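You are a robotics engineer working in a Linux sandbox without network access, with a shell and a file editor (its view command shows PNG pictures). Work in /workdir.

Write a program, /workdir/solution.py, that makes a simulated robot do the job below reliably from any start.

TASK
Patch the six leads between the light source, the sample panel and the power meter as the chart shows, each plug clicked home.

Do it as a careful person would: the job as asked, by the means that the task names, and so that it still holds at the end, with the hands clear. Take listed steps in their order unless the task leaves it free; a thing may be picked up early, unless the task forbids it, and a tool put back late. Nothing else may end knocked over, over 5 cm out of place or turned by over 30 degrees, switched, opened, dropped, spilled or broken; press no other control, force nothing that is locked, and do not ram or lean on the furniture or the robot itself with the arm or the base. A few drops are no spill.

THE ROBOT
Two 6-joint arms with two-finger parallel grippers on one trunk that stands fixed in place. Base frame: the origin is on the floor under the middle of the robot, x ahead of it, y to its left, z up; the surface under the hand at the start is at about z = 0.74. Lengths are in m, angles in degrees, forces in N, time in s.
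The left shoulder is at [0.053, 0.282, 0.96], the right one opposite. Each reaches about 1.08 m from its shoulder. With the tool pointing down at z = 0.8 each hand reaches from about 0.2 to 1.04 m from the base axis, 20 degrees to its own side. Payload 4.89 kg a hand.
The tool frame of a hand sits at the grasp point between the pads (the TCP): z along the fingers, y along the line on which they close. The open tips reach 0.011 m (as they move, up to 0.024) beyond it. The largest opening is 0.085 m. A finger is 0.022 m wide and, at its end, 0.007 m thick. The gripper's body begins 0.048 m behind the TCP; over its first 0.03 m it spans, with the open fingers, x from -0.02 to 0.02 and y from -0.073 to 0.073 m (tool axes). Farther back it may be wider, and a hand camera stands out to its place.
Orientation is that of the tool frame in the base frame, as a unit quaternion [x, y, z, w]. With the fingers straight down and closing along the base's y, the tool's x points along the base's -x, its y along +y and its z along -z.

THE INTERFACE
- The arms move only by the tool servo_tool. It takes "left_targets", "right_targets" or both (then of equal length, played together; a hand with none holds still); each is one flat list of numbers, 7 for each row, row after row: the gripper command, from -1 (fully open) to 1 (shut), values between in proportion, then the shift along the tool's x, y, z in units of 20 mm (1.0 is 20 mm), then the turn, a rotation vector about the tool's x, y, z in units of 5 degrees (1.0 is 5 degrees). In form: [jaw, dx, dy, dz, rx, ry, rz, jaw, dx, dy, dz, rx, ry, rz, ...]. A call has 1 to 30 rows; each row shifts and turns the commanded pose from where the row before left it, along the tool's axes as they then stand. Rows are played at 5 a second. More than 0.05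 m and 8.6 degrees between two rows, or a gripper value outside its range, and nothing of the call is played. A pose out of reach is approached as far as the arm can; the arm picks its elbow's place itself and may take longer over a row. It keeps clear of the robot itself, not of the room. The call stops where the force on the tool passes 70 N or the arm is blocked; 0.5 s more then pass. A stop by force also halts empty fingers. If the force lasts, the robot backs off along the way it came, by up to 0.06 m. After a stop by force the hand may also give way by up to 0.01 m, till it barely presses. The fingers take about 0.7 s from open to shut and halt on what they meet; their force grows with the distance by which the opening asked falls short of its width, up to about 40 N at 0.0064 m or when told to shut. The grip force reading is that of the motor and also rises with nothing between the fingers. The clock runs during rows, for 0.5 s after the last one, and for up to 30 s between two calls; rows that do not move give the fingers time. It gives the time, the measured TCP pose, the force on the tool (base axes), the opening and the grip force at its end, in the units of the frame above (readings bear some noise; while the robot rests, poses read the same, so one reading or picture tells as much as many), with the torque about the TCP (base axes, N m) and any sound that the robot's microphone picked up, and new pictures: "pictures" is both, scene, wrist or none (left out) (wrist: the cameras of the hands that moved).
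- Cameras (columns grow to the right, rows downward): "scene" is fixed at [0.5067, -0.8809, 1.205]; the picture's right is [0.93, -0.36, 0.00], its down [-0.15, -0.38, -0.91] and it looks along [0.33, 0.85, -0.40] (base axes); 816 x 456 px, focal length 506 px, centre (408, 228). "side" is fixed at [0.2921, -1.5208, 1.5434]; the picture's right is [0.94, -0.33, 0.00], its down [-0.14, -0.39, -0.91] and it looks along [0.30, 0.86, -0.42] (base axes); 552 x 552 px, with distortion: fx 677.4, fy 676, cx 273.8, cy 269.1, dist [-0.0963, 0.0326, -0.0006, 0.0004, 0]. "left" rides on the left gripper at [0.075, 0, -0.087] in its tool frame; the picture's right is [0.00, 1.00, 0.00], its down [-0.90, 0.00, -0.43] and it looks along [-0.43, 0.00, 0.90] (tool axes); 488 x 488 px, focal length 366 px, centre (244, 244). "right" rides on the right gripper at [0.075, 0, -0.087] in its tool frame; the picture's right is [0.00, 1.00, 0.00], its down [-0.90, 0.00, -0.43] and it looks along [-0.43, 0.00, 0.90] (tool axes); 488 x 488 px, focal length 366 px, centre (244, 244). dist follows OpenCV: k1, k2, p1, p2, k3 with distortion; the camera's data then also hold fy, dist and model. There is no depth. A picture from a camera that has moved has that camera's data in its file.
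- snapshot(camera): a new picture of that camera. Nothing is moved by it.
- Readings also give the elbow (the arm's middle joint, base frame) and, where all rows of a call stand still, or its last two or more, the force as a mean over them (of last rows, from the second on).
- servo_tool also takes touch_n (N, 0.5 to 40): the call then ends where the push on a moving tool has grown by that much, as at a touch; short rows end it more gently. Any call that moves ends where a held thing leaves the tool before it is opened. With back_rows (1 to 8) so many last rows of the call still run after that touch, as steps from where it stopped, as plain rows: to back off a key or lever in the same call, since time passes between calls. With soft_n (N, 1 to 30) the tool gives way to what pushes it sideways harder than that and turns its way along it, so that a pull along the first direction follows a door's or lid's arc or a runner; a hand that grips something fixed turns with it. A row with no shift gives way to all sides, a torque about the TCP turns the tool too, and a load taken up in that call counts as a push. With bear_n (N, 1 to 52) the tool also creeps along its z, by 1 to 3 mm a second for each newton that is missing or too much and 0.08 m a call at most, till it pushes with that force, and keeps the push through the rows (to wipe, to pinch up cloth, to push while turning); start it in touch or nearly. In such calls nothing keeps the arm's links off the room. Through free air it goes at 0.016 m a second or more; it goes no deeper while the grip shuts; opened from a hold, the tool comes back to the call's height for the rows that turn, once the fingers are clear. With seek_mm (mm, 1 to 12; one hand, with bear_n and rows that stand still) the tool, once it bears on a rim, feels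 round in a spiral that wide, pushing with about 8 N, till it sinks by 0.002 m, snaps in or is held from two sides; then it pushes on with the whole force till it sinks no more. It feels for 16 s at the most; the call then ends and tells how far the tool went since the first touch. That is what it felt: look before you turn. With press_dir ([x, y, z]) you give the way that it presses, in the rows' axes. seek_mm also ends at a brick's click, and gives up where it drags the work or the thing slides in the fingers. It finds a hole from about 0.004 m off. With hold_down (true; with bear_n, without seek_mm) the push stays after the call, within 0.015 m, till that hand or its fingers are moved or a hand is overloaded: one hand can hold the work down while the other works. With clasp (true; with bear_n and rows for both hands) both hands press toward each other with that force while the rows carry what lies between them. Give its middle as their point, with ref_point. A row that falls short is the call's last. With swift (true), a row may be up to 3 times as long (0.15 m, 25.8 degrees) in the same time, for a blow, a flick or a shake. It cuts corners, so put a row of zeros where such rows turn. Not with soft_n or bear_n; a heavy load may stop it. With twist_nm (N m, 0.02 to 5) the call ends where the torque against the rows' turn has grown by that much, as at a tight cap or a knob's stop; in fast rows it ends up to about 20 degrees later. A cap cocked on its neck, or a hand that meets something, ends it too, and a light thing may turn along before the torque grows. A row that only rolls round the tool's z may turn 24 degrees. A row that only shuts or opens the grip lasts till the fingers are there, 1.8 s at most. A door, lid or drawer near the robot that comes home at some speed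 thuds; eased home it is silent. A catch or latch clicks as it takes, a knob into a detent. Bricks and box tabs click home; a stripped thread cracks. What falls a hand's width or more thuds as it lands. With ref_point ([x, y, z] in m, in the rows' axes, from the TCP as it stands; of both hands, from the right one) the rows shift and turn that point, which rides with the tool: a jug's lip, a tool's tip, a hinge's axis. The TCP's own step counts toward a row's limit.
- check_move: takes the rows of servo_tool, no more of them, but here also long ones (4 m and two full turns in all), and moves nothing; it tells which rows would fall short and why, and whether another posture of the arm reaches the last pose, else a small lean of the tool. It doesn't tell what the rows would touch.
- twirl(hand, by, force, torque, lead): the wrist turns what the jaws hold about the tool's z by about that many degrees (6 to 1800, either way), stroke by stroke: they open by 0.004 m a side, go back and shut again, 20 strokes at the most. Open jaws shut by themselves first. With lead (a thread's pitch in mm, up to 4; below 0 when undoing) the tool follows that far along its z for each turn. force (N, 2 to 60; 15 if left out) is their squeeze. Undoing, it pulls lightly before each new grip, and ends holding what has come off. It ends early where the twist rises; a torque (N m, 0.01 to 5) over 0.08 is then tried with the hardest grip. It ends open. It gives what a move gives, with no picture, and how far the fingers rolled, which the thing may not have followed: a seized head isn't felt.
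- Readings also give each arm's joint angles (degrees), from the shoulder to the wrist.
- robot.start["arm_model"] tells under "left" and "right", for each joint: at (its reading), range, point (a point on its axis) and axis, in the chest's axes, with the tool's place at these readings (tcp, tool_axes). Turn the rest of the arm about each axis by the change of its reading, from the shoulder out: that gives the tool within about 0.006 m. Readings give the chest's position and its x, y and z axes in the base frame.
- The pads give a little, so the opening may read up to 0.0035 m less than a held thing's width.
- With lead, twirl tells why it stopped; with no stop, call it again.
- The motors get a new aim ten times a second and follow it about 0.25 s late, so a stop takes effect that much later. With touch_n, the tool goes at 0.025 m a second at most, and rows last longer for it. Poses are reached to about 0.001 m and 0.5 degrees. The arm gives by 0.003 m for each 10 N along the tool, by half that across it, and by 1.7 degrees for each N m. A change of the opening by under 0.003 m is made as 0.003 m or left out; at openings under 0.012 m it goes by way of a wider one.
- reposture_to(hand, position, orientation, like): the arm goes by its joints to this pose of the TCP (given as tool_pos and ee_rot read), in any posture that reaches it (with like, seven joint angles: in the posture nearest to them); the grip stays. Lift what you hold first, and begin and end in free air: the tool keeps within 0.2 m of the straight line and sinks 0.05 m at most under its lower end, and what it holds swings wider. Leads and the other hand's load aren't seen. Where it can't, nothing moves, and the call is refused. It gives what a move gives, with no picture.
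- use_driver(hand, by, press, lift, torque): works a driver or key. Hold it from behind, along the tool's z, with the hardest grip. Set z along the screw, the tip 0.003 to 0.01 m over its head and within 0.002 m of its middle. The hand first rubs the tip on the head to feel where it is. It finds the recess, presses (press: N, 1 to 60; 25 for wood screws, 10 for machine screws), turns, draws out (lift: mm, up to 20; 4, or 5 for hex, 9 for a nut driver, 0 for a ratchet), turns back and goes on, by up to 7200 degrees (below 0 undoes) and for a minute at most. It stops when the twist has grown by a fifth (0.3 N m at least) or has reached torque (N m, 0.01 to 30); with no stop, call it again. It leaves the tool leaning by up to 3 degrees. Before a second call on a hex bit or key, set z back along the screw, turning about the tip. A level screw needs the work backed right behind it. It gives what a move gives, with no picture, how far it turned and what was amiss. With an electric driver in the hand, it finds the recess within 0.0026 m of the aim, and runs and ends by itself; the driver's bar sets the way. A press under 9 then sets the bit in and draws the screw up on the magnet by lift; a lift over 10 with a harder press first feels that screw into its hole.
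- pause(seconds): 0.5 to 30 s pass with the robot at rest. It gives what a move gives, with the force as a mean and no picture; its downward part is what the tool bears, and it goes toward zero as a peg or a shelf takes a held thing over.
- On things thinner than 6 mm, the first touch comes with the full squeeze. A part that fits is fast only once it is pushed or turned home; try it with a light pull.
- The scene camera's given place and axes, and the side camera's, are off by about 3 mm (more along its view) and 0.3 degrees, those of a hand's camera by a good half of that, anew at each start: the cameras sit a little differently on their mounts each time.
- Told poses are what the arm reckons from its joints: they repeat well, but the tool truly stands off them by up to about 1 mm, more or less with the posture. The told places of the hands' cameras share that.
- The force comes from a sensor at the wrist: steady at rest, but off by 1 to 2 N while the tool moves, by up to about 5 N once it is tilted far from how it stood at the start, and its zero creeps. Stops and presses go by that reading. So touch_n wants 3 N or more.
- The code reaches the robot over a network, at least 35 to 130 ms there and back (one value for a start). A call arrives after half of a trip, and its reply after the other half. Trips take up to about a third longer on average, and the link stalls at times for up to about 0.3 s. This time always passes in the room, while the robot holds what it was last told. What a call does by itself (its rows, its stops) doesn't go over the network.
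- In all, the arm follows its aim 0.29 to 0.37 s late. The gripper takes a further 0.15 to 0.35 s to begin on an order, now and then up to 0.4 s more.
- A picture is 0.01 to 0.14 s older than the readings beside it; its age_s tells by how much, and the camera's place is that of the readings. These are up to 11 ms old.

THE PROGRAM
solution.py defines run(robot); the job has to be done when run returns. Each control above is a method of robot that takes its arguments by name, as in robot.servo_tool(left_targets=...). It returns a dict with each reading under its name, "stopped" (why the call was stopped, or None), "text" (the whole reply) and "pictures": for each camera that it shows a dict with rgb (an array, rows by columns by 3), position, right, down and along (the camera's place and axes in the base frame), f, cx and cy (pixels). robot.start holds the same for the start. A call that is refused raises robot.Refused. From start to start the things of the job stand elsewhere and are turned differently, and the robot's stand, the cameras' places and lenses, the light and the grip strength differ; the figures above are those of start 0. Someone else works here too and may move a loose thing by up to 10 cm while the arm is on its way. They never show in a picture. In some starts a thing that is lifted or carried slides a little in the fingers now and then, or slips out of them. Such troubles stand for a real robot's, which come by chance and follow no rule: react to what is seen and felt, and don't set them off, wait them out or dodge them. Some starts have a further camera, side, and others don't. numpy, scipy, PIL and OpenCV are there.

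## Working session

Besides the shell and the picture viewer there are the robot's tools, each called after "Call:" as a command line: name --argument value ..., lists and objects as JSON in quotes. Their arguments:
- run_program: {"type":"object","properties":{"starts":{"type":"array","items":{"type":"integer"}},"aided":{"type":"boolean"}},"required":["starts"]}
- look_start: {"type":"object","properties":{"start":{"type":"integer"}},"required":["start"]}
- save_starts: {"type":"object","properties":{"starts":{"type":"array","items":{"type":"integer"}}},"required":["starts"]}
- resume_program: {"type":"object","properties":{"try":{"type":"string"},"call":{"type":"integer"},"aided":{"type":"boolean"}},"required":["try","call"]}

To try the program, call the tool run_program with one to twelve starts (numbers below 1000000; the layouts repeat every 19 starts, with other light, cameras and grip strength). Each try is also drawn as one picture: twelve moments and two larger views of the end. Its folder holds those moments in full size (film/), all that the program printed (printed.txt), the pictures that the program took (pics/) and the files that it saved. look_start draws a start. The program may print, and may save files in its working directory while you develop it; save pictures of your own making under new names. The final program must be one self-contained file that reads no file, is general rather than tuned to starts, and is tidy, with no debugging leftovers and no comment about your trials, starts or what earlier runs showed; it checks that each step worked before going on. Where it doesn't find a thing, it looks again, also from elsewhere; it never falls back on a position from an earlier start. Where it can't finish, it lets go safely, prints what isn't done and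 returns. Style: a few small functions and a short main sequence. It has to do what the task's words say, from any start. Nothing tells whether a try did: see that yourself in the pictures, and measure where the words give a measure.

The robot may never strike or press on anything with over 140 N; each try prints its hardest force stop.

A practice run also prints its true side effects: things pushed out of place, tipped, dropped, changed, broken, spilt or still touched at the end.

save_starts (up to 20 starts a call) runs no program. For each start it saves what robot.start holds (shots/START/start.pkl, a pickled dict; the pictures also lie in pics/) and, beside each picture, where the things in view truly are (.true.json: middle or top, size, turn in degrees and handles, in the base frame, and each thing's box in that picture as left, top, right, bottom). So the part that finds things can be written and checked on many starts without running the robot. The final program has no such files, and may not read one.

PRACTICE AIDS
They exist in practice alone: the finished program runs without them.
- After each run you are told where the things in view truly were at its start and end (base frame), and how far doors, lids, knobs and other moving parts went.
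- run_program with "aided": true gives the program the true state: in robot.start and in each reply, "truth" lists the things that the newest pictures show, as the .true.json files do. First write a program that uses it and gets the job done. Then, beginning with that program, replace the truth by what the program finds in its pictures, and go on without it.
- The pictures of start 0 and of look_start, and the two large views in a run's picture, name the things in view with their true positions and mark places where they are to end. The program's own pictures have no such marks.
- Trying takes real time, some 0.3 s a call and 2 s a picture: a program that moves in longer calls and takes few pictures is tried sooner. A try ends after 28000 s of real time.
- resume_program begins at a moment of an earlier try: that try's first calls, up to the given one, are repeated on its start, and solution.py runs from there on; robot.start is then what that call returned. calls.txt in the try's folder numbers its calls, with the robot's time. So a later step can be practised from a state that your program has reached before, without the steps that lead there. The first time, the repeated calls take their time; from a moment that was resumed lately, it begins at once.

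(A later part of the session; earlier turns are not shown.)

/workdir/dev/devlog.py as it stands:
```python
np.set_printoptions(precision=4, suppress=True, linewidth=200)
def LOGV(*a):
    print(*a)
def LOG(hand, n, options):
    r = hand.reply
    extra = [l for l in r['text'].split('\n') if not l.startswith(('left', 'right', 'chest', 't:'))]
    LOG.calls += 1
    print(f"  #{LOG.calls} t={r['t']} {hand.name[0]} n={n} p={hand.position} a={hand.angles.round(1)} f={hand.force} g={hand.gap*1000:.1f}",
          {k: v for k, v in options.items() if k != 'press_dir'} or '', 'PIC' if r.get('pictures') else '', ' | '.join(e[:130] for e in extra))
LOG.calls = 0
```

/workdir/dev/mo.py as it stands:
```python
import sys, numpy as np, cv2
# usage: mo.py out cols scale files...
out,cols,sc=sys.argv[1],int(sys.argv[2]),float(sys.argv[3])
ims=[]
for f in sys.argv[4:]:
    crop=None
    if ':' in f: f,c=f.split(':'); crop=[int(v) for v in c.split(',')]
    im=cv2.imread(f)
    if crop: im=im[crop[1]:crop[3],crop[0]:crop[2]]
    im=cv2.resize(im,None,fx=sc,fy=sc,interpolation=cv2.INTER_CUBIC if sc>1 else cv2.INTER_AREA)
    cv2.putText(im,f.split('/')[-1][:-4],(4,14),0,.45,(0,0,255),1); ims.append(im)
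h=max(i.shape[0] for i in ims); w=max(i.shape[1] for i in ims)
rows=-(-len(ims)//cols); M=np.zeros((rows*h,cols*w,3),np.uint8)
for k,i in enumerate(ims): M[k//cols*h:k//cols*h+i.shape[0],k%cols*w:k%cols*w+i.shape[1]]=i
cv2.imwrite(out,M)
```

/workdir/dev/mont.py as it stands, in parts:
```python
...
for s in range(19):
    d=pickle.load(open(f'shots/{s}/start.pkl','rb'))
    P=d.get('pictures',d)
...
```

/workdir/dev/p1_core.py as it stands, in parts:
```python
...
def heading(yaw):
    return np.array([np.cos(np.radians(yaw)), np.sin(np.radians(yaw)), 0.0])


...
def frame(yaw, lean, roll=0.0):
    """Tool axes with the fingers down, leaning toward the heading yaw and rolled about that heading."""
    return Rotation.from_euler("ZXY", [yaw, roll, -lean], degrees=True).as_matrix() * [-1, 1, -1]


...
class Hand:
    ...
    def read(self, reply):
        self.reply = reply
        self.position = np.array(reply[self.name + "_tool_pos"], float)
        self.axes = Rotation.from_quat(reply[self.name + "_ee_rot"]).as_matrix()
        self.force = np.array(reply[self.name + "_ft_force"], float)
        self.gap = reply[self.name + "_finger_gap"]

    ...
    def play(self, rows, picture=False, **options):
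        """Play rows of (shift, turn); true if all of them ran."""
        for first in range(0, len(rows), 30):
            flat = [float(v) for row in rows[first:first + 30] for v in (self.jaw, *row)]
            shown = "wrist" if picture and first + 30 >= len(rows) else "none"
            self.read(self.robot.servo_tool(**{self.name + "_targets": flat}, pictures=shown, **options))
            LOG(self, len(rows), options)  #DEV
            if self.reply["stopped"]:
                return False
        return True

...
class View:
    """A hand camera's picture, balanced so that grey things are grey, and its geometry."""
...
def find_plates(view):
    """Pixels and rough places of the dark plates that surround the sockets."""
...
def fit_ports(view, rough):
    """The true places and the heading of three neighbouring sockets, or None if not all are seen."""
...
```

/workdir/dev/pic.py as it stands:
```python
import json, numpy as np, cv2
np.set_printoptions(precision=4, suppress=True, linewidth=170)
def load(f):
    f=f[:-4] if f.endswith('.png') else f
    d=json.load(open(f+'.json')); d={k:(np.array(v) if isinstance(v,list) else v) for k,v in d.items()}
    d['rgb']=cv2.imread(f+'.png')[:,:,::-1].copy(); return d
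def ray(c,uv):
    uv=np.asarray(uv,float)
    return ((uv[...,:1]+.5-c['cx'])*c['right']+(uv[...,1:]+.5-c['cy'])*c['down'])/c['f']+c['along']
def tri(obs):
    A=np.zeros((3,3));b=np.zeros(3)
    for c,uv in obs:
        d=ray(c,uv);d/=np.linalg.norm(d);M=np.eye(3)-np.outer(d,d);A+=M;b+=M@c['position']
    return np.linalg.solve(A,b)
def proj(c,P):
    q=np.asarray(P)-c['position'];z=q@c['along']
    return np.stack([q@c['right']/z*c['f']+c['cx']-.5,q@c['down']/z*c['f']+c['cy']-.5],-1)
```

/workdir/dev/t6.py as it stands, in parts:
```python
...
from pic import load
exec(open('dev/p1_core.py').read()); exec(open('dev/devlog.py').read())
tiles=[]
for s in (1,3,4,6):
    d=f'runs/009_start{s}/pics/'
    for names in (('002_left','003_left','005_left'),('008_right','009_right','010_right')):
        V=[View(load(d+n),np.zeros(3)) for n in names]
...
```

View /workdir/dev/a.png

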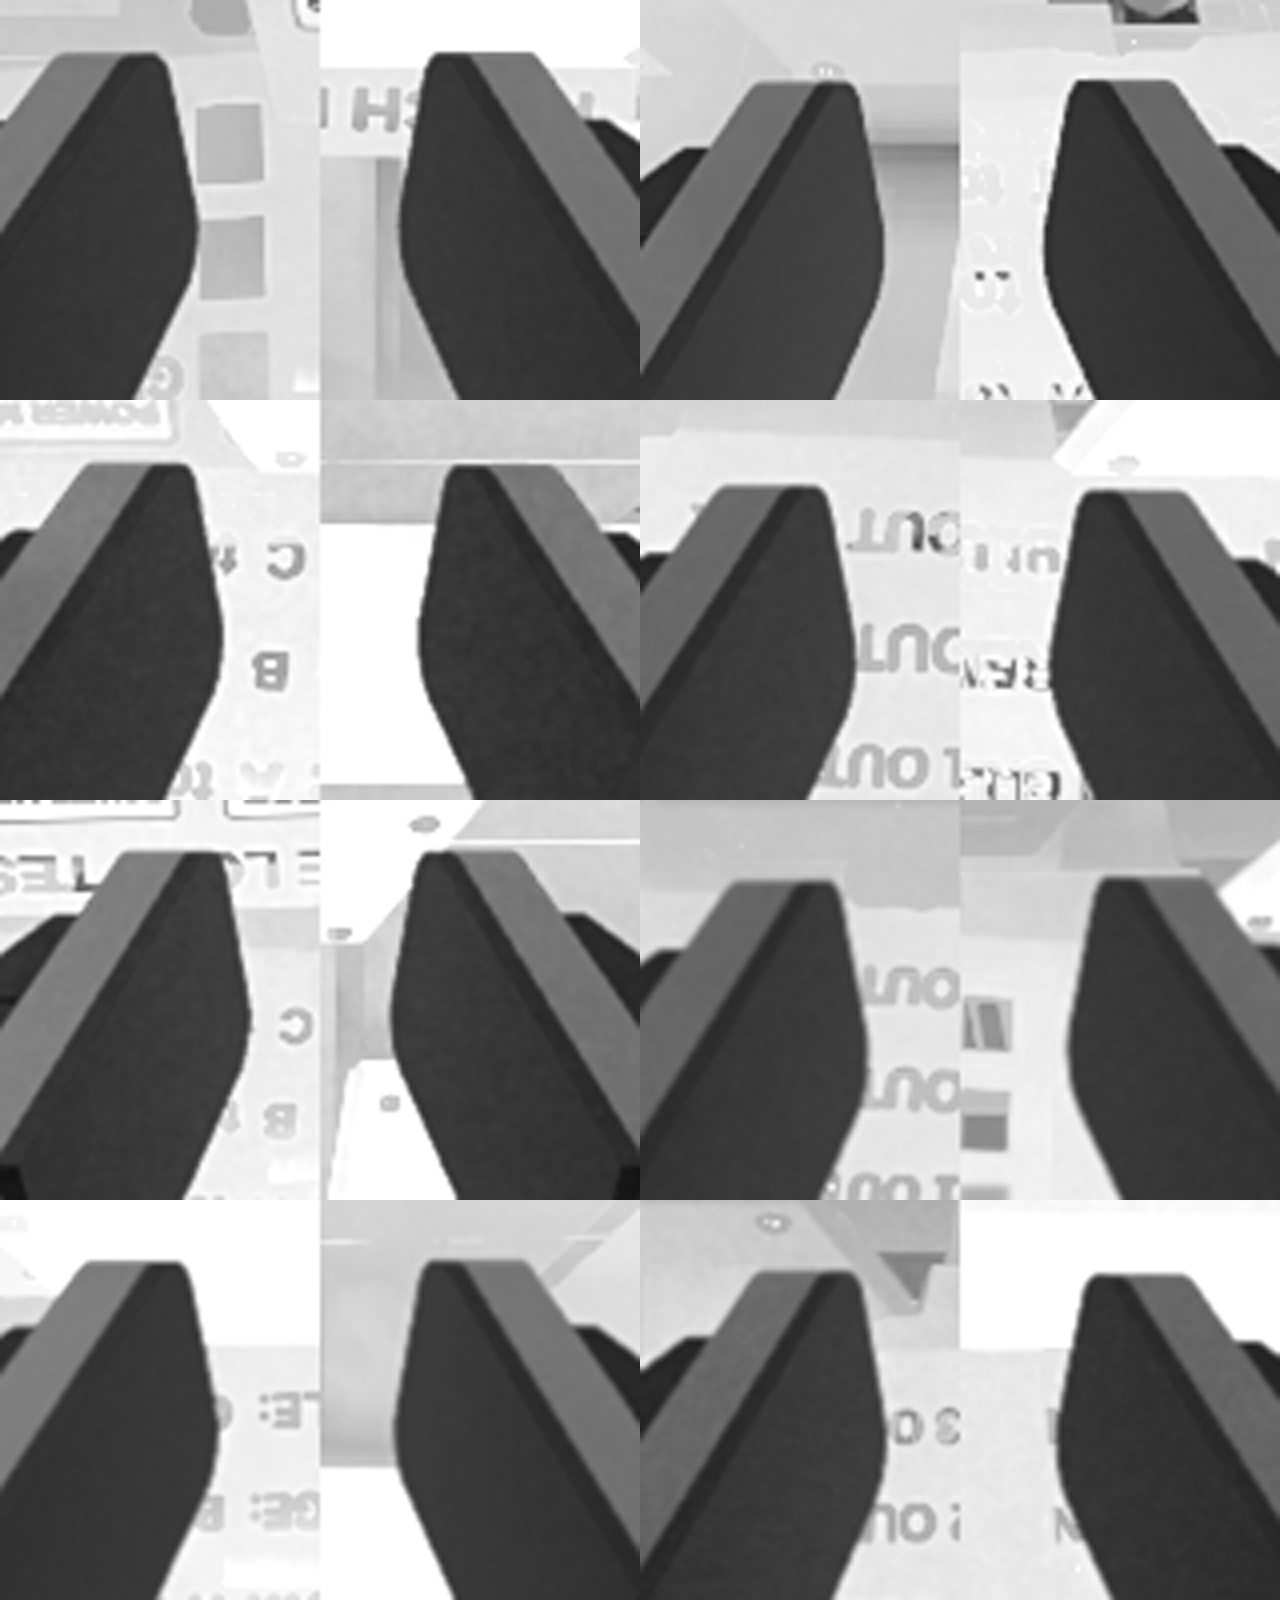

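```bash
cd /workdir && cat > dev/t7.py <<'EOF'
import sys, glob, pickle
sys.path.insert(0,'dev')
from pic import load
exec(open('dev/p1_core.py').read()); exec(open('dev/devlog.py').read())
def edge(profile):
    drop = np.maximum(-np.diff(np.minimum(profile,0.85)), 0)
    peak = int(np.argmax(np.convolve(drop, [1,1,1], 'same')))
    near = np.arange(max(peak-2,0), min(peak+3,len(drop)))
    return near @ drop[near] / drop[near].sum() + 0.5
def fingers(views):
    grey = np.max([view.rgb.mean(2) for view in views], axis=0)
    tips, insides = [], []
    for image in (grey, grey[:, ::-1]):
        inside = 140 - edge(image[330:352, 140:95:-1].mean(0))
        tip = 280 + edge(image[280:318, int(inside)-18:int(inside)-10].mean(1))
        row=int(tip)+42
        inside = 140 - edge(image[row-4:row+5, 140:95:-1].mean(0))
        tips.append(tip); insides.append(inside)
    return tips[0],tips[1], insides[0], 487-insides[1]
R=[]
for s in (1,3,4,6,7,9,13,17):
    d=f'runs/009_start{s}/pics/'
    for names in (('002_left','003_left','005_left'),('008_right','009_right','010_right')):
        V=[View(load(d+n),np.zeros(3)) for n in names]
        r=np.array(fingers(V)); R.append(r)
        print(s,names[0][4:],V[0].focal,r.round(1), [np.round(np.array(fingers([v]))-r,1).tolist() for v in V])
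for s in range(19):
    st=pickle.load(open(f'shots/{s}/start.pkl','rb'))
    for h in ('left','right'):
        p=st['pictures'][h]; A=Rotation.from_quat(st[h+'_ee_rot']).as_matrix()
        r=np.array(fingers([View(p,np.zeros(3))]))
        print(s,h,p['f'],p['cx'],p['cy'],(np.array(p['position'])-st[h+'_tool_pos'])@A, np.array(p['along'])@A, r.round(1))
EOF
python3 dev/t7.py
```

```text
1 left 366.2 [293.3 293.1 108.7 367.4] [[-0.1, -0.0, 0.1, -0.0], [-0.3, -0.6, 0.0, 0.0], [0.6, 1.4, 0.2, -0.3]]
1 right 366.2 [300.4 300.  120.4 368.6] [[-0.4, -0.1, -0.0, 0.0], [-0.1, -0.1, 0.0, -0.0], [0.6, -0.3, 0.2, -0.4]]
3 left 366.2 [295.9 296.2 114.9 372.4] [[-0.1, -0.2, 0.0, -0.5], [-0.0, -0.0, 0.1, -0.6], [0.0, -2.5, 0.2, 0.3]]
3 right 366.2 [301.5 302.7 113.2 370.3] [[-0.1, -0.0, 0.1, -0.2], [-0.0, 0.0, 0.0, -0.1], [-0.3, -0.3, 0.4, -0.5]]
4 left 366.2 [293.  293.  121.7 365.5] [[-5.1, -0.1, -0.5, -0.2], [-0.1, -0.3, 0.1, 0.0], [-0.4, -0.4, 0.4, -0.0]]
4 right 366.2 [300.2 299.3 116.  375. ] [[-0.1, -0.0, 0.5, 0.0], [0.0, -0.2, -0.0, -0.5], [1.2, -3.5, 0.5, -21.0]]
6 left 366.2 [295.6 295.3 113.8 366.4] [[-0.1, -0.1, 0.0, -0.1], [-0.3, -0.1, 0.2, -0.0], [-0.6, -0.4, 0.4, 0.6]]
6 right 366.2 [297.8 298.9 120.8 371.9] [[0.0, 0.2, 0.4, 0.0], [-11.0, -0.1, -1.5, -0.4], [-0.2, 0.6, 0.2, -16.1]]
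7 left 366.2 [305.5 305.1 119.3 366.7] [[-0.5, -0.1, 0.0, -0.0], [-0.2, -0.1, 0.1, 0.0], [-4.9, -22.8, -0.1, 2.7]]
7 right 366.2 [293.1 293.3 122.4 371. ] [[-0.0, -0.0, -0.0, -0.0], [-0.0, -0.0, 0.1, 0.0], [2.5, -0.4, -18.7, -0.6]]
9 left 366.2 [294.9 295.3 117.3 363.2] [[-0.0, -0.0, 0.1, -0.4], [-0.1, -0.0, -0.0, -0.3], [1.9, 0.3, 9.0, 0.0]]
9 right 366.2 [297.1 297.1 107.7 368.9] [[-0.1, 0.0, -0.0, -0.1], [-0.0, -0.1, 0.5, -0.1], [-0.7, -5.2, 0.5, 0.0]]
13 left 366.2 [296.8 297.  117.8 369.4] [[-0.3, -0.1, 0.0, -0.2], [0.0, -0.2, 0.2, 0.1], [0.5, 0.3, 0.5, -0.0]]
13 right 366.2 [303.  303.  114.4 363.1] [[-0.1, -10.9, 0.3, 1.2], [-0.2, -0.1, 0.0, -0.3], [12.4, -0.0, -1.7, -0.4]]
17 left 366.2 [296.6 296.4 116.5 369.7] [[0.1, -0.0, 0.0, -0.3], [-0.4, -0.1, 0.5, 0.0], [-0.1, -0.1, 0.8, -0.1]]
17 right 366.2 [296.5 296.9 124.3 373. ] [[-0.1, -7.6, 0.3, 0.8], [-0.0, -0.0, 0.3, 0.0], [17.9, -0.8, -2.9, -23.3]]
0 left 366.2 244.0 244.0 [ 0.0763  0.0013 -0.0871] [-0.4295  0.0001  0.9031] [296.9 297.2 125.7 369.4]
0 right 366.2 244.0 244.0 [ 0.0757 -0.0014 -0.0874] [-0.431  -0.0001  0.9023] [301.2 301.1 111.2 368.8]
1 left 366.2 244.0 244.0 [ 0.0729  0.0006 -0.0872] [-0.4296  0.      0.903 ] [293.1 293.1 108.9 367.7]
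1 right 366.2 244.0 244.0 [ 0.0764  0.0014 -0.0877] [-0.4309  0.0007  0.9025] [300.6 299.9 120.6 368.3]
2 left 366.2 244.0 244.0 [ 0.0734 -0.0007 -0.0868] [-0.4324  0.0001  0.9016] [297.6 297.8 117.2 371.2]
2 right 366.2 244.0 244.0 [ 0.0752  0.0017 -0.0876] [-0.4325 -0.0009  0.9016] [295.4 294.7 118.8 368.9]
3 left 366.2 244.0 244.0 [ 0.0733 -0.0004 -0.0869] [-0.4297 -0.0008  0.9029] [295.6 296.1 115.  372.1]
3 right 366.2 244.0 244.0 [ 0.0755  0.0017 -0.0874] [-0.4299 -0.0006  0.9029] [301.6 302.5 113.3 369.9]
4 left 366.2 244.0 244.0 [ 0.0739 -0.0001 -0.0869] [-0.4304  0.0008  0.9027] [293.1 292.8 123.2 365.7]
4 right 366.2 244.0 244.0 [ 0.0758  0.0009 -0.0876] [-0.431   0.0011  0.9024] [300.4 299.3 116.  374.6]
5 left 366.2 244.0 244.0 [ 0.0757 -0.0019 -0.0868] [-0.4309  0.0007  0.9024] [294.2 300.1 112.6 367. ]
5 right 366.2 244.0 244.0 [ 0.0731  0.0007 -0.0873] [-0.43    0.0016  0.9028] [299.1 298.4 118.9 370.8]
6 left 366.2 244.0 244.0 [ 0.0771 -0.0013 -0.0869] [-0.43   -0.0005  0.9028] [295.2 295.3 113.9 366.4]
6 right 366.2 244.0 244.0 [ 0.0733 -0.0009 -0.0874] [-0.4296 -0.0011  0.903 ] [297.7 298.5 121.  371.6]
7 left 366.2 244.0 244.0 [ 0.074   0.0008 -0.0871] [-0.4288 -0.001   0.9034] [305.1 305.  119.3 366.8]
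7 right 366.2 244.0 244.0 [ 0.0762  0.0003 -0.0875] [-0.4284 -0.0019  0.9036] [293.3 293.2 122.3 370.9]
8 left 366.2 244.0 244.0 [ 0.0766 -0.0004 -0.0871] [-0.4303 -0.0015  0.9026] [300.3 300.5 116.5 368.2]
8 right 366.2 244.0 244.0 [ 0.0742 -0.0012 -0.0873] [-0.43   -0.0006  0.9028] [294.6 294.7 115.1 350.4]
9 left 366.2 244.0 244.0 [ 0.0736  0.0014 -0.0871] [-0.4317  0.0002  0.902 ] [294.6 295.3 117.4 362.9]
9 right 366.2 244.0 244.0 [ 0.0767  0.0007 -0.0875] [-0.4313  0.0011  0.9022] [297.  297.  108.1 368.5]
10 left 366.2 244.0 244.0 [ 0.0737  0.0014 -0.0872] [-0.4276  0.0007  0.9039] [299.5 298.8 112.  372.5]
10 right 366.2 244.0 244.0 [ 0.0767  0.0005 -0.0873] [-0.4295  0.0007  0.9031] [298.3 297.4 122.9 363.5]
11 left 366.2 244.0 244.0 [ 0.076  -0.0011 -0.0871] [-0.4299 -0.0004  0.9029] [298.5 298.3 124.8 375.1]
11 right 366.2 244.0 244.0 [ 0.0738 -0.0005 -0.0874] [-0.4305  0.      0.9026] [311.1 311.4 113.8 362. ]
12 left 366.2 244.0 244.0 [ 0.0766 -0.0013 -0.0871] [-0.4305  0.0009  0.9025] [298.6 299.1 117.4 373.2]
12 right 366.2 244.0 244.0 [ 0.0735 -0.0007 -0.0873] [-0.4296  0.0008  0.903 ] [293.3 293.2 116.3 374.9]
13 left 366.2 244.0 244.0 [ 0.0764  0.0007 -0.0869] [-0.4308 -0.0004  0.9024] [296.6 296.9 118.2 369.6]
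13 right 366.2 244.0 244.0 [ 0.0755 -0.0015 -0.0875] [-0.4294  0.0002  0.9031] [303.1 281.9 114.4 366.1]
14 left 366.2 244.0 244.0 [ 0.0747  0.0016 -0.087 ] [-0.4304 -0.0019  0.9027] [298.4 297.3 119.2 368. ]
14 right 366.2 244.0 244.0 [ 0.0769 -0.0004 -0.0874] [-0.4298 -0.001   0.9029] [301.2 300.7 111.6 365.6]
15 left 366.2 244.0 244.0 [ 0.0733 -0.0003 -0.0869] [-0.4297  0.      0.903 ] [297.1 297.3 126.1 375.6]
15 right 366.2 244.0 244.0 [ 0.0758  0.0016 -0.0878] [-0.4308  0.0008  0.9025] [296.3 296.2 115.1 371.1]
16 left 366.2 244.0 244.0 [ 0.0757 -0.0012 -0.0872] [-0.4302 -0.0002  0.9027] [293.8 294.5 119.9 367.8]
16 right 366.2 244.0 244.0 [ 0.074  -0.0003 -0.0872] [-0.4303 -0.0006  0.9027] [300.4 300.2 114.3 362.8]
17 left 366.2 244.0 244.0 [ 0.0743  0.0013 -0.0871] [-0.4315 -0.001   0.9021] [296.5 296.6 116.9 370. ]
17 right 366.2 244.0 244.0 [ 0.0762  0.     -0.0875] [-0.4309 -0.0013  0.9024] [297.1 296.4 124.4 372.8]
18 left 366.2 244.0 244.0 [ 0.0734 -0.0019 -0.0869] [-0.4298 -0.0011  0.9029] [298.6 298.5 112.4 364.4]
18 right 366.2 244.0 244.0 [ 0.0741  0.0019 -0.0873] [-0.43   -0.0014  0.9028] [304.6 305.  112.2 379.1]
```

```bash
cd /workdir && cat >> dev/t7.py <<'EOF'
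print('----')
T=[];M=[]
for s in range(19):
    st=pickle.load(open(f'shots/{s}/start.pkl','rb'))
    for h in ('left','right'):
        p=st['pictures'][h]; A=Rotation.from_quat(st[h+'_ee_rot']).as_matrix()
        v=View(p,np.zeros(3)); t0,t1,l,r=fingers([v])
        if abs(t0-t1)>1.5 or r-l<238: continue
        C=v.axes@A   # camera axes in tool frame (rows)
        told=(v.eye-st[h+'_tool_pos'])@A
        depth=0.085*v.focal/(r-l)
        # landmark seen from the camera, camera axes
        mid=np.array([((l+r)/2-243.5)/v.focal*depth, ((t0+t1)/2-243.5)/v.focal*(depth-0.009), depth])
        L=told+mid@C   # landmark in the tool frame if told were right
        T.append(told); M.append(-(mid@C))
T=np.array(T);M=np.array(M)
print('told',T.mean(0),T.std(0)); print('measured',M.mean(0),M.std(0)); print('diff',(T-M).mean(0),(T-M).std(0))
for i in range(3): print(i,np.corrcoef(T[:,i],M[:,i])[0,1], np.polyfit(T[:,i],M[:,i],1))
print(np.c_[T,M-M.mean(0)+T.mean(0)]*1000)
EOF
python3 dev/t7.py | sed -n '/----/,$p'
```

```text
----
told [ 0.075   0.0002 -0.0872] [0.0014 0.0011 0.0002]
measured [ 0.0686  0.0001 -0.1041] [0.0017 0.0011 0.0024]
diff [0.0064 0.0001 0.0169] [0.0021 0.0016 0.0025]
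0 0.10164692076641982 [0.1309 0.0587]
1 -0.06429828863128374 [-0.0671  0.0001]
2 -0.23432112057921287 [-2.2945 -0.3043]
[[ 76.326    1.3    -87.0528  76.966   -1.2716 -91.031 ]
 [ 75.6975  -1.4262 -87.3975  74.3504   1.3336 -84.5256]
 [ 72.9257   0.6    -87.246   71.6864   1.8761 -85.2397]
 [ 76.4248   1.3752 -87.6504  76.8736  -0.2376 -88.716 ]
 [ 73.3987  -0.7468 -86.8     74.5498  -0.1096 -86.3194]
 [ 75.2034   1.7248 -87.5966  74.9043   0.1208 -88.3148]
 [ 73.3     -0.4    -86.9     72.8822   0.2294 -85.5311]
 [ 75.5      1.7    -87.4     74.7686   0.8669 -84.9251]
 [ 73.8999  -0.1478 -86.9     76.1915  -0.2952 -92.0319]
 [ 75.758    0.9465 -87.5977  73.7463  -0.5947 -84.35  ]
 [ 73.1      0.7    -87.3     75.1521  -0.484  -87.259 ]
 [ 77.0976  -1.2542 -86.9     73.9773   1.3237 -87.453 ]
 [ 73.2982  -0.8718 -87.4018  75.2616  -0.6568 -87.8843]
 [ 74.0275   0.7518 -87.1482  78.0696   0.3664 -88.3155]
 [ 76.1996   0.2524 -87.5     74.3253  -0.7107 -89.4959]
 [ 76.5744  -0.4    -87.147   75.7068   0.7254 -87.084 ]
 [ 73.6      1.4    -87.1     76.0757   1.2548 -90.3392]
 [ 76.7      0.7    -87.5     72.5462   1.6932 -84.002 ]
 [ 73.7285   1.3524 -87.2476  72.7067   0.455  -83.9673]
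 [ 76.7      0.5    -87.3     78.11     0.1688 -92.2537]
 [ 76.      -1.1    -87.1     75.4983  -2.0105 -87.9763]
 [ 73.8253  -0.4747 -87.4471  79.8315   2.0864 -87.0295]
 [ 76.5976  -1.2532 -87.1     74.1751  -0.587  -85.6345]
 [ 73.4987  -0.747  -87.3     71.7686  -0.6696 -85.2899]
 [ 76.374    0.7    -86.9474  74.8056   0.0279 -87.6408]
 [ 74.6742   1.5742 -87.0479  75.8166   0.3626 -88.6468]
 [ 76.9     -0.4    -87.4     75.1726   1.9122 -86.1222]
 [ 73.3263  -0.3    -86.9468  75.3548  -2.3378 -88.4759]
 [ 75.8      1.6    -87.8     73.4508   0.2079 -85.8983]
 [ 75.6978  -1.1514 -87.2     74.9905   0.0335 -89.5299]
 [ 74.      -0.3    -87.2     76.6084   1.9172 -88.4689]
 [ 74.3027   1.2514 -87.1     74.3777   0.2553 -86.9452]
 [ 76.2      0.     -87.5     75.6736  -1.4445 -88.9155]
 [ 73.4225  -1.947  -86.947   75.0249   1.9707 -87.2154]
 [ 74.1255   1.9    -87.3484  72.8052  -0.3697 -80.6427]]
```

```bash
cd /workdir && cat > dev/t8.py <<'EOF'
exec(open('dev/t7.py').read().split('R=[]')[0])
import re, json
def LOGV(*a): pass
LM=np.array([0.0064,0,0.0169])
for s in (1,3,4,6,7,9,13,17):
    d=f'runs/009_start{s}/pics/'
    st=pickle.load(open(f'shots/{s}/start.pkl','rb'))
    for h,names in (('left',('002_left','003_left','005_left')),('right',('008_right','009_right','010_right'))):
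        V=[View(load(d+n),np.zeros(3)) for n in names]
        t0,t1,l,r=fingers(V); f=V[0].focal
        depth=0.085*f/(r-l)
        mid=np.array([((l+r)/2-243.5)/f*depth, ((t0+t1)/2-243.5)/f*(depth-0.009), depth])
        v0=View(st['pictures'][h],np.zeros(3)); A=Rotation.from_quat(st[h+'_ee_rot']).as_matrix()
        shift=(st[h+'_tool_pos']+A@LM-v0.eye)@v0.axes.T-mid
        for n in names:
            if n in('003_left','005_left'): continue
            v=View(load(d+n),shift)
            p=sorted([q[1] for q in find_plates(v)],key=lambda q:-q[1])
            out=[]
            for i in range(len(p)-2):
                if p[i][1]-p[i+2][1]<0.1:
                    F=fit_ports(v,np.array(p[i:i+3]))
                    if F: out.append(f'({F[0][1][0]*1e3:.1f},{F[0][1][1]*1e3:.1f},{F[0][1][2]*1e3:.1f},{F[1]:.1f})')
            print(s,n.ljust(9),(shift*1e3).round(1),' '.join(out))
for s in range(19):
    t=json.load(open(f'shots/{s}/pics/000_scene.true.json'))
    if s==0: print(str(t)[:900])
EOF
python3 dev/t8.py
```

```text
1 002_left  [1.2 0.2 2.3] (855.4,211.4,784.5,0.2)
1 008_right [-1.8  0.1 -0.9] (855.3,-311.8,787.5,0.2)
1 009_right [-1.8  0.1 -0.9] (855.0,16.1,787.7,-0.1) (854.9,-27.9,787.8,-0.1) (855.3,-71.8,787.5,0.2) (855.4,-115.8,787.6,0.3)
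1 010_right [-1.8  0.1 -0.9] (854.8,-115.6,787.4,0.1)
3 002_left  [ 0.4 -0.3  1.6] (854.8,112.2,784.8,-0.1)
3 008_right [-1.  -0.4  2.8] (854.8,-171.8,785.8,0.2) (853.9,-216.0,786.3,-0.5)
3 009_right [-1.  -0.4  2.8] (854.6,-84.0,785.6,0.1) (854.6,-128.1,785.5,-0.4) (854.2,-172.0,785.7,-0.3)
3 010_right [-1.  -0.4  2.8] (854.0,-84.4,786.3,-0.3) (854.2,-128.3,786.1,-0.3) (854.4,-172.3,785.8,-0.3) (854.7,-216.5,785.6,-0.3)
4 002_left  [ 0.   0.2 -5. ] (904.6,161.8,785.3,-0.1)
4 008_right [-1.8  0.5  4. ] (904.9,-167.7,784.6,0.1) (904.6,-363.8,784.6,0.1)
4 009_right [-1.8  0.5  4. ] (904.6,-36.3,784.6,-0.1) (904.4,-80.3,784.6,-0.1) (904.5,-124.3,784.5,-0.1) (903.3,-168.0,785.5,0.4)
4 010_right [-1.8  0.5  4. ] (905.0,-123.7,784.5,-0.1) (904.5,-167.7,784.7,-0.1)
6 002_left  [2.5 3.  0.9] (904.7,61.5,787.3,0.1)
6 008_right [ 0.  -1.6 -1. ] (905.3,-135.7,784.6,-0.5) (905.2,-179.6,784.5,-0.4) (905.2,-223.6,784.2,-0.4) (905.5,-267.4,783.8,-0.4)
6 009_right [ 0.  -1.6 -1. ] (905.3,60.5,784.6,-0.4) (905.6,-135.3,783.5,-0.5) (905.2,-179.4,783.4,-0.5) (905.2,-223.4,783.2,-0.3)
6 010_right [ 0.  -1.6 -1. ] (905.2,-135.3,784.5,-0.5)
7 002_left  [-0.5 -3.2 -2.8] (855.0,64.9,786.6,0.3) (854.8,21.2,787.0,0.2)
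7 008_right [-1.2  2.6 -1. ] (853.7,-262.0,786.1,0.4)
7 009_right [-1.2  2.6 -1. ] (853.9,22.0,785.6,0.4) (853.9,-22.1,785.9,0.2) (853.9,-66.1,786.0,0.2)
7 010_right [-1.2  2.6 -1. ] 
9 002_left  [-0.3 -0.9 -3.8] (855.3,61.4,785.5,-0.2)
9 008_right [0.9 2.3 5.3] (854.3,-177.4,786.4,0.3) (854.8,-221.2,786.1,0.1) (854.1,-265.4,786.8,0.0)
9 009_right [0.9 2.3 5.3] (853.9,-133.4,786.8,0.3) (853.8,-177.2,787.1,0.4)
9 010_right [0.9 2.3 5.3] (854.3,-133.0,786.3,-0.1) (854.0,-177.1,786.6,0.4)
13 002_left  [-0.7  1.7  0.2] (904.1,112.3,786.2,-0.2)
13 008_right [ 3.1 -1.3 -1.2] (905.3,-127.3,786.3,0.3) (905.2,-171.5,786.5,0.2) (905.5,-215.4,786.4,0.3) (906.3,-411.8,786.4,0.2)
13 009_right [ 3.1 -1.3 -1.2] (905.6,-83.5,786.2,0.3) (905.6,-127.5,786.3,0.2) (905.5,-171.4,786.5,0.3) (905.8,-215.4,786.4,0.3)
13 010_right [ 3.1 -1.3 -1.2] (904.9,-171.4,786.3,-0.2)
17 002_left  [-1.  -0.1  0.2] (905.7,111.6,785.1,-0.2)
17 008_right [-1.6  1.1 -0.9] (904.6,-172.0,785.9,0.1) (904.4,-216.1,786.1,0.1) (903.5,-411.9,786.6,0.0)
17 009_right [-1.6  1.1 -0.9] (904.7,-84.4,786.0,0.4) (904.3,-128.4,786.3,-0.2) (903.7,-172.2,786.7,0.1) (903.6,-216.1,786.8,0.3)
17 010_right [-1.6  1.1 -0.9] (904.6,-127.9,786.3,0.3)
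{'time_s': 0.0, 'things': [{'name': 'yellow test lead', 'centre': [0.669, 0.237, 0.742], 'corners': [[0.678, 0.065, 0.745], [0.678, 0.065, 0.745], [0.668, 0.369, 0.742], [0.644, 0.367, 0.742]], 'top_z': 0.745, 'box': [280, 198, 323, 245]}, {'name': 'yellow test plug', 'centre': [0.682, 0.036, 0.745], 'size': [0.014, 0.011, 0.062], 'yaw': -172.0, 'tilt': 90, 'foot_top_z': [0.74, 0.751], 'box': [318, 244, 333, 259]}, {'name': 'yellow test plug', 'centre': [0.705, 0.105, 0.745], 'size': [0.014, 0.011, 0.062], 'yaw': -172.0, 'tilt': 90, 'foot_top_z': [0.74, 0.751], 'box': [322, 230, 336, 243]}, {'name': 'orange test lead', 'centre': [0.804, -0.302, 0.743], 'corners': [[0.784, -0.419, 0.744], [0.825, -0.416, 0.744], [0.81, -0.137, 0.745], [0.81, -0.137, 0.745]], 'top_z': 0.747, 'box': [415, 279, 504, 384]}, {'name': 'orange test plug', 'centre': [0.814, -0.108, 0.745], 'size': [0.014, 0.011, 
```

```bash
cd /workdir && for r in 003 004 005 006 007 008; do echo $r $(ls runs/${r}_start0/pics | grep png | tr '\n' ' '); done; grep -n "PIC\|#" runs/003_start0/printed.txt | head -30; head -c 1500 runs/003_start0/printed.txt; cat runs/003_start0/calls.txt | head -30 | cut -c1-150
```

```text
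003 000_left.png 000_right.png 000_scene.png 000_side.png 002_right.png 003_right.png 005_right.png 005_scene.png 007_right.png 007_scene.png 008_right.png 008_scene.png 009_right.png 009_scene.png 010_right.png 010_scene.png 011_right.png 011_scene.png 033_right.png 033_scene.png
004 035_right.png 035_scene.png 047_right.png 047_scene.png
005 049_right.png 049_scene.png 061_right.png 061_scene.png
006 063_right.png 063_scene.png 065_right.png 067_right.png 087_right.png 087_scene.png 096_right.png 096_scene.png
007 000_left.png 000_right.png 000_scene.png 000_side.png 004_right.png 006_right.png 014_left.png 014_scene.png 018_left.png 019_left.png 021_left.png 022_left.png 023_left.png 023_scene.png
008 000_left.png 000_right.png 000_scene.png 000_side.png 003_right.png 009_right.png 012_right.png 015_right.png 097_right.png 101_right.png 106_right.png 111_right.png 114_right.png
left t 1.7 err [-0.0011  0.0008 -0.0003] [ 0.2292 -0.1146  0.    ] f [ 0.3 -0.4  0.3] None [-19.6, -1.3, 0.0, 105.1, 103.8, 89.7, -19.6]
right t 4.6 err [ 0.0003  0.0007 -0.    ] [-0.2605  0.1034 -0.0524] f [-1.7  1.6 -1.9] None [7.3, 50.1, 0.0, 69.4, 124.8, 70.8, -74.0]
right t 5.6 err [ 0.0005 -0.0002  0.0002] [0.2882 0.0609 0.267 ] f [-1.1  1.4 -2. ] None [7.2, 53.6, 0.0, 70.9, 130.2, 70.9, -73.5]
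right t 7.0 err [ 0.0001 -0.0004  0.015 ] [0.2602 0.0589 0.1078] f [-1.7  1.  -1.4] stopped in row 1 (right hand): the force on the tool changed by as much as was asked; the commanded pose now lies on the row's line, as far along as the tool got [7.2, 54.1, 0.0, 71.1, 130.9, 70.8, -73.7]
    t: 7.0 | right_tool_pos: [0.8139, -0.1099, 0.7655] | right_ft_force: [-1.7, 1.0, -1.4] | right_wrist_torque: [-0.05, -0.25, -0.11] | right_finger_gap: 0.0297 | right_finger_force: 0.1 | stopped in row 1 (right hand): the force on the tool changed by as much as was asked; the commanded pose now lies on the row's line, as far along as the tool got
touch [ 0.8139 -0.1099  0.7655]
right t 7.8 err [-0.0004  0.0004  0.    ] [-0.3847 -0.1317 -0.1945] f [-1.1  1.3 -2.4] None [7.1, 54.1, 0.0, 70.6, 129.8, 70.6, -74.3]
    t: 7.8 | right_tool_pos: [0.8135, -0.1095, 0.7675] | right_ft_force: [-1.1, 1.3, -2.4] | right_wrist_torque: [-0.05, -0.17, -0.07] | right_finger_gap: 0.0297 | right_finger_force: 0.1
    t: 9.3 | right_tool_pos: [0.8136, -0.1095, 0.7675] | right_ft_force: [-1.5, 1.3, -2.5] | right_m1 1.7 s servo_tool
2 4.6 s servo_tool
3 5.6 s servo_tool
4 7.0 s servo_tool
5 7.8 s servo_tool
6 9.3 s servo_tool
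7 10.4 s servo_tool
8 13.3 s servo_tool
9 14.2 s servo_tool
10 15.1 s servo_tool
11 16.0 s servo_tool
12 16.9 s servo_tool
13 17.7 s servo_tool
14 18.6 s servo_tool
15 19.5 s servo_tool
16 20.3 s servo_tool
17 21.2 s servo_tool
18 22.1 s servo_tool
19 22.9 s servo_tool
20 23.8 s servo_tool
21 24.7 s servo_tool
22 25.5 s servo_tool
23 26.4 s servo_tool
24 27.3 s servo_tool
25 28.1 s servo_tool
26 29.0 s servo_tool
27 29.9 s servo_tool
28 30.7 s servo_tool
29 31.6 s servo_tool
```

```bash
cd /workdir && python3 dev/mo.py dev/a.png 3 1 runs/003_start0/pics/{002,003,007,008,009,033}_right.png
```

```text
(no output)
```

View /workdir/dev/a.png

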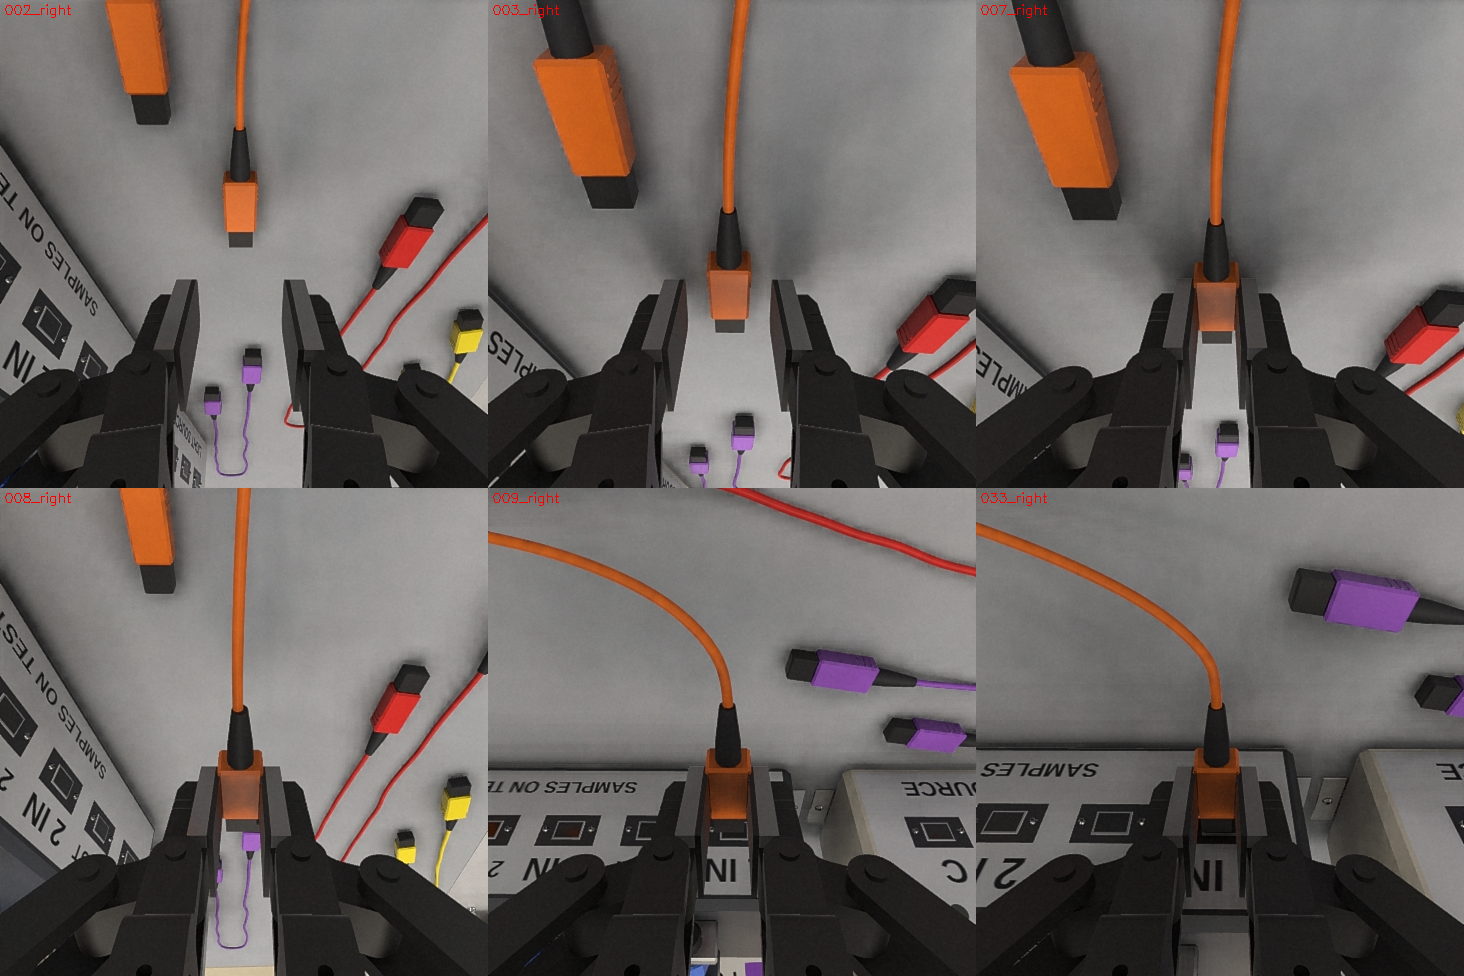

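```bash
cd /workdir && python3 - <<'EOF'
import pickle, numpy as np, json
np.set_printoptions(precision=4, suppress=True, linewidth=170)
for s in range(19):
    st=pickle.load(open(f'shots/{s}/start.pkl','rb'))
    if s==0:
        print(st.keys()); print(json.dumps(st['arm_model']['left'])[:1500])
    t=json.load(open(f'shots/{s}/pics/000_scene.true.json'))
    z=[x['foot_top_z'] for x in t['things'] if 'plug' in x['name']]
    print(s, st['chest position'], np.array(st['chest axes'])[0], st['left_tool_pos'], st['right_tool_pos'], sorted(set(map(tuple,z))))
EOF
grep -n "short\|reach" runs/007_start0/printed.txt | head -20 | cut -c1-400
```

```text
dict_keys(['stopped', 'text', 't', 'left_tool_pos', 'left_ee_rot', 'left_ft_force', 'left_wrist_torque', 'left_finger_gap', 'left_finger_force', 'left_joint angles', 'left_elbow', 'right_tool_pos', 'right_ee_rot', 'right_ft_force', 'right_wrist_torque', 'right_finger_gap', 'right_finger_force', 'right_joint angles', 'right_elbow', 'chest position', 'chest axes', 'pictures', 'arm_model'])
{"at": [2.9, 5.3, 0.0, 101.71, 107.06, 89.98, 2.95], "range": [[-170.0, 170.0], [-95.0, 112.0], [0.0, 0.0], [2.0, 164.0], [-66.0, 273.0], [-170.0, 170.0], [-175.0, 175.0]], "point": [[0.06, 0.42, 0.0], [0.053, 0.2822, 0.0], [0.053, 0.2822, 0.0], [0.0988, 0.411, 0.4232], [0.4732, 0.392, 0.3086], [0.4668, 0.2652, 0.3086], [0.5667, 0.2601, 0.2086]], "axis": [[0.0, 0.0, -1.0], [0.0506, 0.9987, 0.0], [0.0, 0.0, 0.0], [0.0506, 0.9987, 0.0], [-0.0506, -0.9987, 0.0], [0.9987, -0.0506, 0.0009], [-0.0009, 0.0004, 1.0]], "slides": [false, false, false, false, false, false, false], "tcp": [0.5669, 0.26, 0.0666], "tool_axes": [[-1.0, -0.0009, -0.0009], [-0.0009, 1.0, -0.0004], [0.0009, -0.0004, -1.0]]}
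0 [-0.0001, -0.0001, 0.96] [ 1.     -0.0004  0.    ] [0.5671, 0.2597, 1.0266] [0.7058, -0.3653, 1.035] [(0.74, 0.751)]
1 [0.0, 0.0, 0.9602] [ 1.     -0.0004  0.    ] [0.5565, 0.2646, 1.0946] [0.5422, -0.1421, 1.1032] [(0.74, 0.751)]
2 [-0.0001, -0.0001, 0.96] [ 1.     -0.0004  0.    ] [0.6224, 0.1897, 1.0247] [0.5122, -0.2274, 1.1171] [(0.74, 0.751)]
3 [0.0001, -0.0001, 0.96] [ 1.     -0.0004  0.    ] [0.5435, 0.1366, 1.0239] [0.5788, -0.3321, 1.0517] [(0.74, 0.751)]
4 [0.0, 0.0001, 0.9601] [ 1.     -0.0004  0.    ] [0.6906, 0.322, 1.0488] [0.5256, -0.1942, 1.0331] [(0.74, 0.751)]
5 [0.0001, 0.0, 0.96] [1. 0. 0.] [0.5224, 0.2812, 1.0788] [0.5378, -0.1573, 1.1262] [(0.74, 0.751)]
6 [0.0, 0.0, 0.9602] [ 1.     -0.0004  0.    ] [0.5228, 0.2021, 1.0657] [0.5108, -0.2323, 1.106] [(0.74, 0.751)]
7 [-0.0, -0.0001, 0.9601] [ 1.     -0.0004  0.    ] [0.5513, 0.3072, 1.0305] [0.5324, -0.1745, 1.051] [(0.74, 0.751)]
8 [-0.0, 0.0001, 0.9601] [ 1.     -0.0004  0.    ] [0.597, 0.1979, 1.125] [0.6279, -0.3394, 1.1113] [(0.74, 0.751)]
9 [0.0003, 0.0001, 0.96] [ 1.     -0.0004  0.    ] [0.5493, 0.1123, 1.1116] [0.5274, -0.2823, 1.1187] [(0.74, 0.751)]
10 [0.0, 0.0, 0.9601] [ 1.     -0.0004  0.    ] [0.5184, 0.2133, 1.1125] [0.5828, -0.2274, 1.0758] [(0.74, 0.751)]
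11 [-0.0002, 0.0, 0.96] [ 1.     -0.0004  0.    ] [0.5294, 0.1844, 1.0988] [0.683, -0.3903, 1.0582] [(0.74, 0.751)]
12 [0.0001, 0.0001, 0.9599] [ 1.     -0.0004  0.    ] [0.5447, 0.1349, 1.0607] [0.5989, -0.3456, 1.0412] [(0.74, 0.751)]
13 [0.0, -0.0, 0.9601] [1. 0. 0.] [0.6503, 0.2571, 1.0528] [0.5247, -0.1967, 1.0641] [(0.74, 0.751)]
14 [0.0, 0.0001, 0.9599] [ 1.     -0.0004  0.    ] [0.5681, 0.3109, 1.0751] [0.5459, -0.2448, 1.1194] [(0.74, 0.751)]
15 [0.0001, -0.0002, 0.9601] [ 1.     -0.0004  0.    ] [0.5142, 0.2248, 1.1288] [0.543, -0.1389, 1.0269] [(0.74, 0.751)]
16 [-0.0, -0.0001, 0.9601] [ 1.     -0.0004  0.    ] [0.5722, 0.2523, 1.1305] [0.6218, -0.3449, 1.0612] [(0.74, 0.751), (0.74, 0.752)]
17 [0.0001, 0.0003, 0.9599] [ 1.     -0.0004  0.    ] [0.5471, 0.1226, 1.0249] [0.5649, -0.2993, 1.1146] [(0.74, 0.751)]
18 [0.0001, -0.0001, 0.9601] [ 1.     -0.0004  0.    ] [0.5236, 0.2018, 1.1134] [0.6545, -0.3318, 1.0421] [(0.74, 0.751)]
4:{'stopped': None, 'text': 'right hand would fall short: row 1 (row 1: the arm would meet the other arm; short by 0.14 m and 0.0 degrees; no clear posture reaches the last pose from here; it does with the tool turned by [0.0, -13.0, -27.0] degrees about the base axes)', 'right hand would fall short': 'row 1 (row 1: the arm would meet the other arm; short by 0.14 m and 0.0 degrees; no clear postur
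5:{'stopped': None, 'text': 'every row is in reach', 'every row is in reach': '', 'truth': [{'name': 'yellow test lead', 'centre': [0.669, 0.237, 0.742], 'corners': [[0.678, 0.065, 0.745], [0.678, 0.065, 0.745], [0.668, 0.369, 0.742], [0.644, 0.367, 0.742]], 'top_z': 0.745}, {'name': 'yellow test plug', 'centre': [0.682, 0.036, 0.745], 'size': [0.014, 0.011, 0.062], 'yaw': -172.0, 'tilt': 90, 'foo
```

```bash
cd /workdir && cat > dev/t9.py <<'EOF'
import sys,pickle
exec(open('dev/p1_core.py').read())
st=pickle.load(open('shots/0/start.pkl','rb'))
def fk(m,q):
    R=np.eye(3);t=np.zeros(3);pts=[]
    for a,p,dq in zip(m['axis'],m['point'],q-np.array(m['at'])):
        a=np.array(a);p=np.array(p);pts.append(R@p+t)
        if not a.any(): continue
        r=Rotation.from_rotvec(a*np.radians(dq)).as_matrix()
        t=R@(p-r@p)+t;R=R@r
    return R@m['tcp']+t+[0,0,.96],R@np.array(m['tool_axes']).T,pts
def stretch(side,position,angles):
    along = frame(*angles)[:, 2]
    wrist = position - 0.242 * along - [0.06, 0.42 * side, 0.96]
    radius = np.sqrt(max(wrist[0] ** 2 + wrist[1] ** 2 - 0.134 ** 2, 1e-4))
    bearing = np.degrees(np.arctan2(wrist[1], wrist[0]) + side * np.arctan2(0.134, radius))
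    link = np.cross(along, heading(bearing + 90.0))
    link *= 0.1 / np.linalg.norm(link)
    return np.hypot(radius - link @ heading(bearing), wrist[2] - link[2]), bearing
rng=np.random.default_rng(0)
for h,side in(('left',1),('right',-1)):
    m=st['arm_model'][h]
    for k in range(6):
        p=np.array([rng.uniform(.6,.88),side*rng.uniform(-.15,.4),rng.uniform(.77,1.0)]); a=(rng.uniform(-135,135),10)
        def res(q):
            P,A,_=fk(m,q); return np.r_[P-p,0.2*Rotation.from_matrix(A.T@frame(*a)).as_rotvec()]
        q0=np.array(m['at']); q0[6]-=0
        r=min((least_squares(res,q0+[0,0,0,0,0,0,d]) for d in (-90,90)),key=lambda r:r.cost+1e-9*abs(r.x[6]))
        print(h,p.round(2),np.round(a),'err',np.abs(r.fun).max().round(4),r.x.round(0),'true stretch',np.sqrt(.425**2+.392**2+2*.425*.392*np.cos(np.radians(r.x[3]))).round(3),np.round(stretch(side,p,a),3))
EOF
python3 dev/t9.py
```

```text
left [ 0.78 -0.    0.78] [-131.   10.] err 0.0 [  18.   60.   -0.   52.  108.   81. -112.] true stretch 0.734 [  0.734 -18.427]
left [0.83 0.35 0.91] [62. 10.] err 0.0 [ -2.  41.  -0.  70. 116.  99.  59.] true stretch 0.668 [0.668 2.222]
left [0.75 0.36 0.96] [-134.   10.] err 0.0 [  -9.   33.   -0.   72.   98.   84. -143.] true stretch 0.66 [0.66  8.663]
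left [ 0.84 -0.13  0.94] [-88.  10.] err 0.0115 [ 25.  76.   0.   0.  85.  80. -62.] true stretch 0.817 [  0.847 -24.93 ]
left [0.84 0.15 0.84] [-21.  10.] err 0.0 [  9.  50.   0.  67. 126.  88. -11.] true stretch 0.683 [ 0.683 -9.29 ]
left [ 0.61 -0.08  0.92] [40. 10.] err 0.0 [ 35.  38.  -0.  73. 113. 100.  75.] true stretch 0.657 [  0.657 -35.251]
right [ 0.77 -0.06  1.  ] [130.  10.] err 0.0 [  14.   46.    0.   46.   87.   81. -116.] true stretch 0.753 [ 0.753 14.3  ]
right [ 0.79 -0.21  0.93] [-30.  10.] err 0.0 [  8.  37.   0.  74. 120.  96.  38.] true stretch 0.651 [0.651 8.014]
right [ 0.64 -0.25  0.89] [-51.  10.] err 0.0 [  7.  22.   0. 105. 132.  99.  58.] true stretch 0.5 [0.5  7.32]
right [ 0.74 -0.34  0.98] [-38.  10.] err 0.0 [ -2.  24.  -0.  87. 119.  96.  36.] true stretch 0.594 [ 0.594 -2.425]
right [ 0.76 -0.03  0.91] [-44.  10.] err 0.0 [ 22.  46.  -0.  61. 111.  99.  66.] true stretch 0.703 [ 0.703 22.473]
right [ 0.71 -0.34  0.82] [33. 10.] err 0.0 [ -7.  32.  -0. 103. 142.  84. -40.] true stretch 0.511 [ 0.511 -7.212]
```

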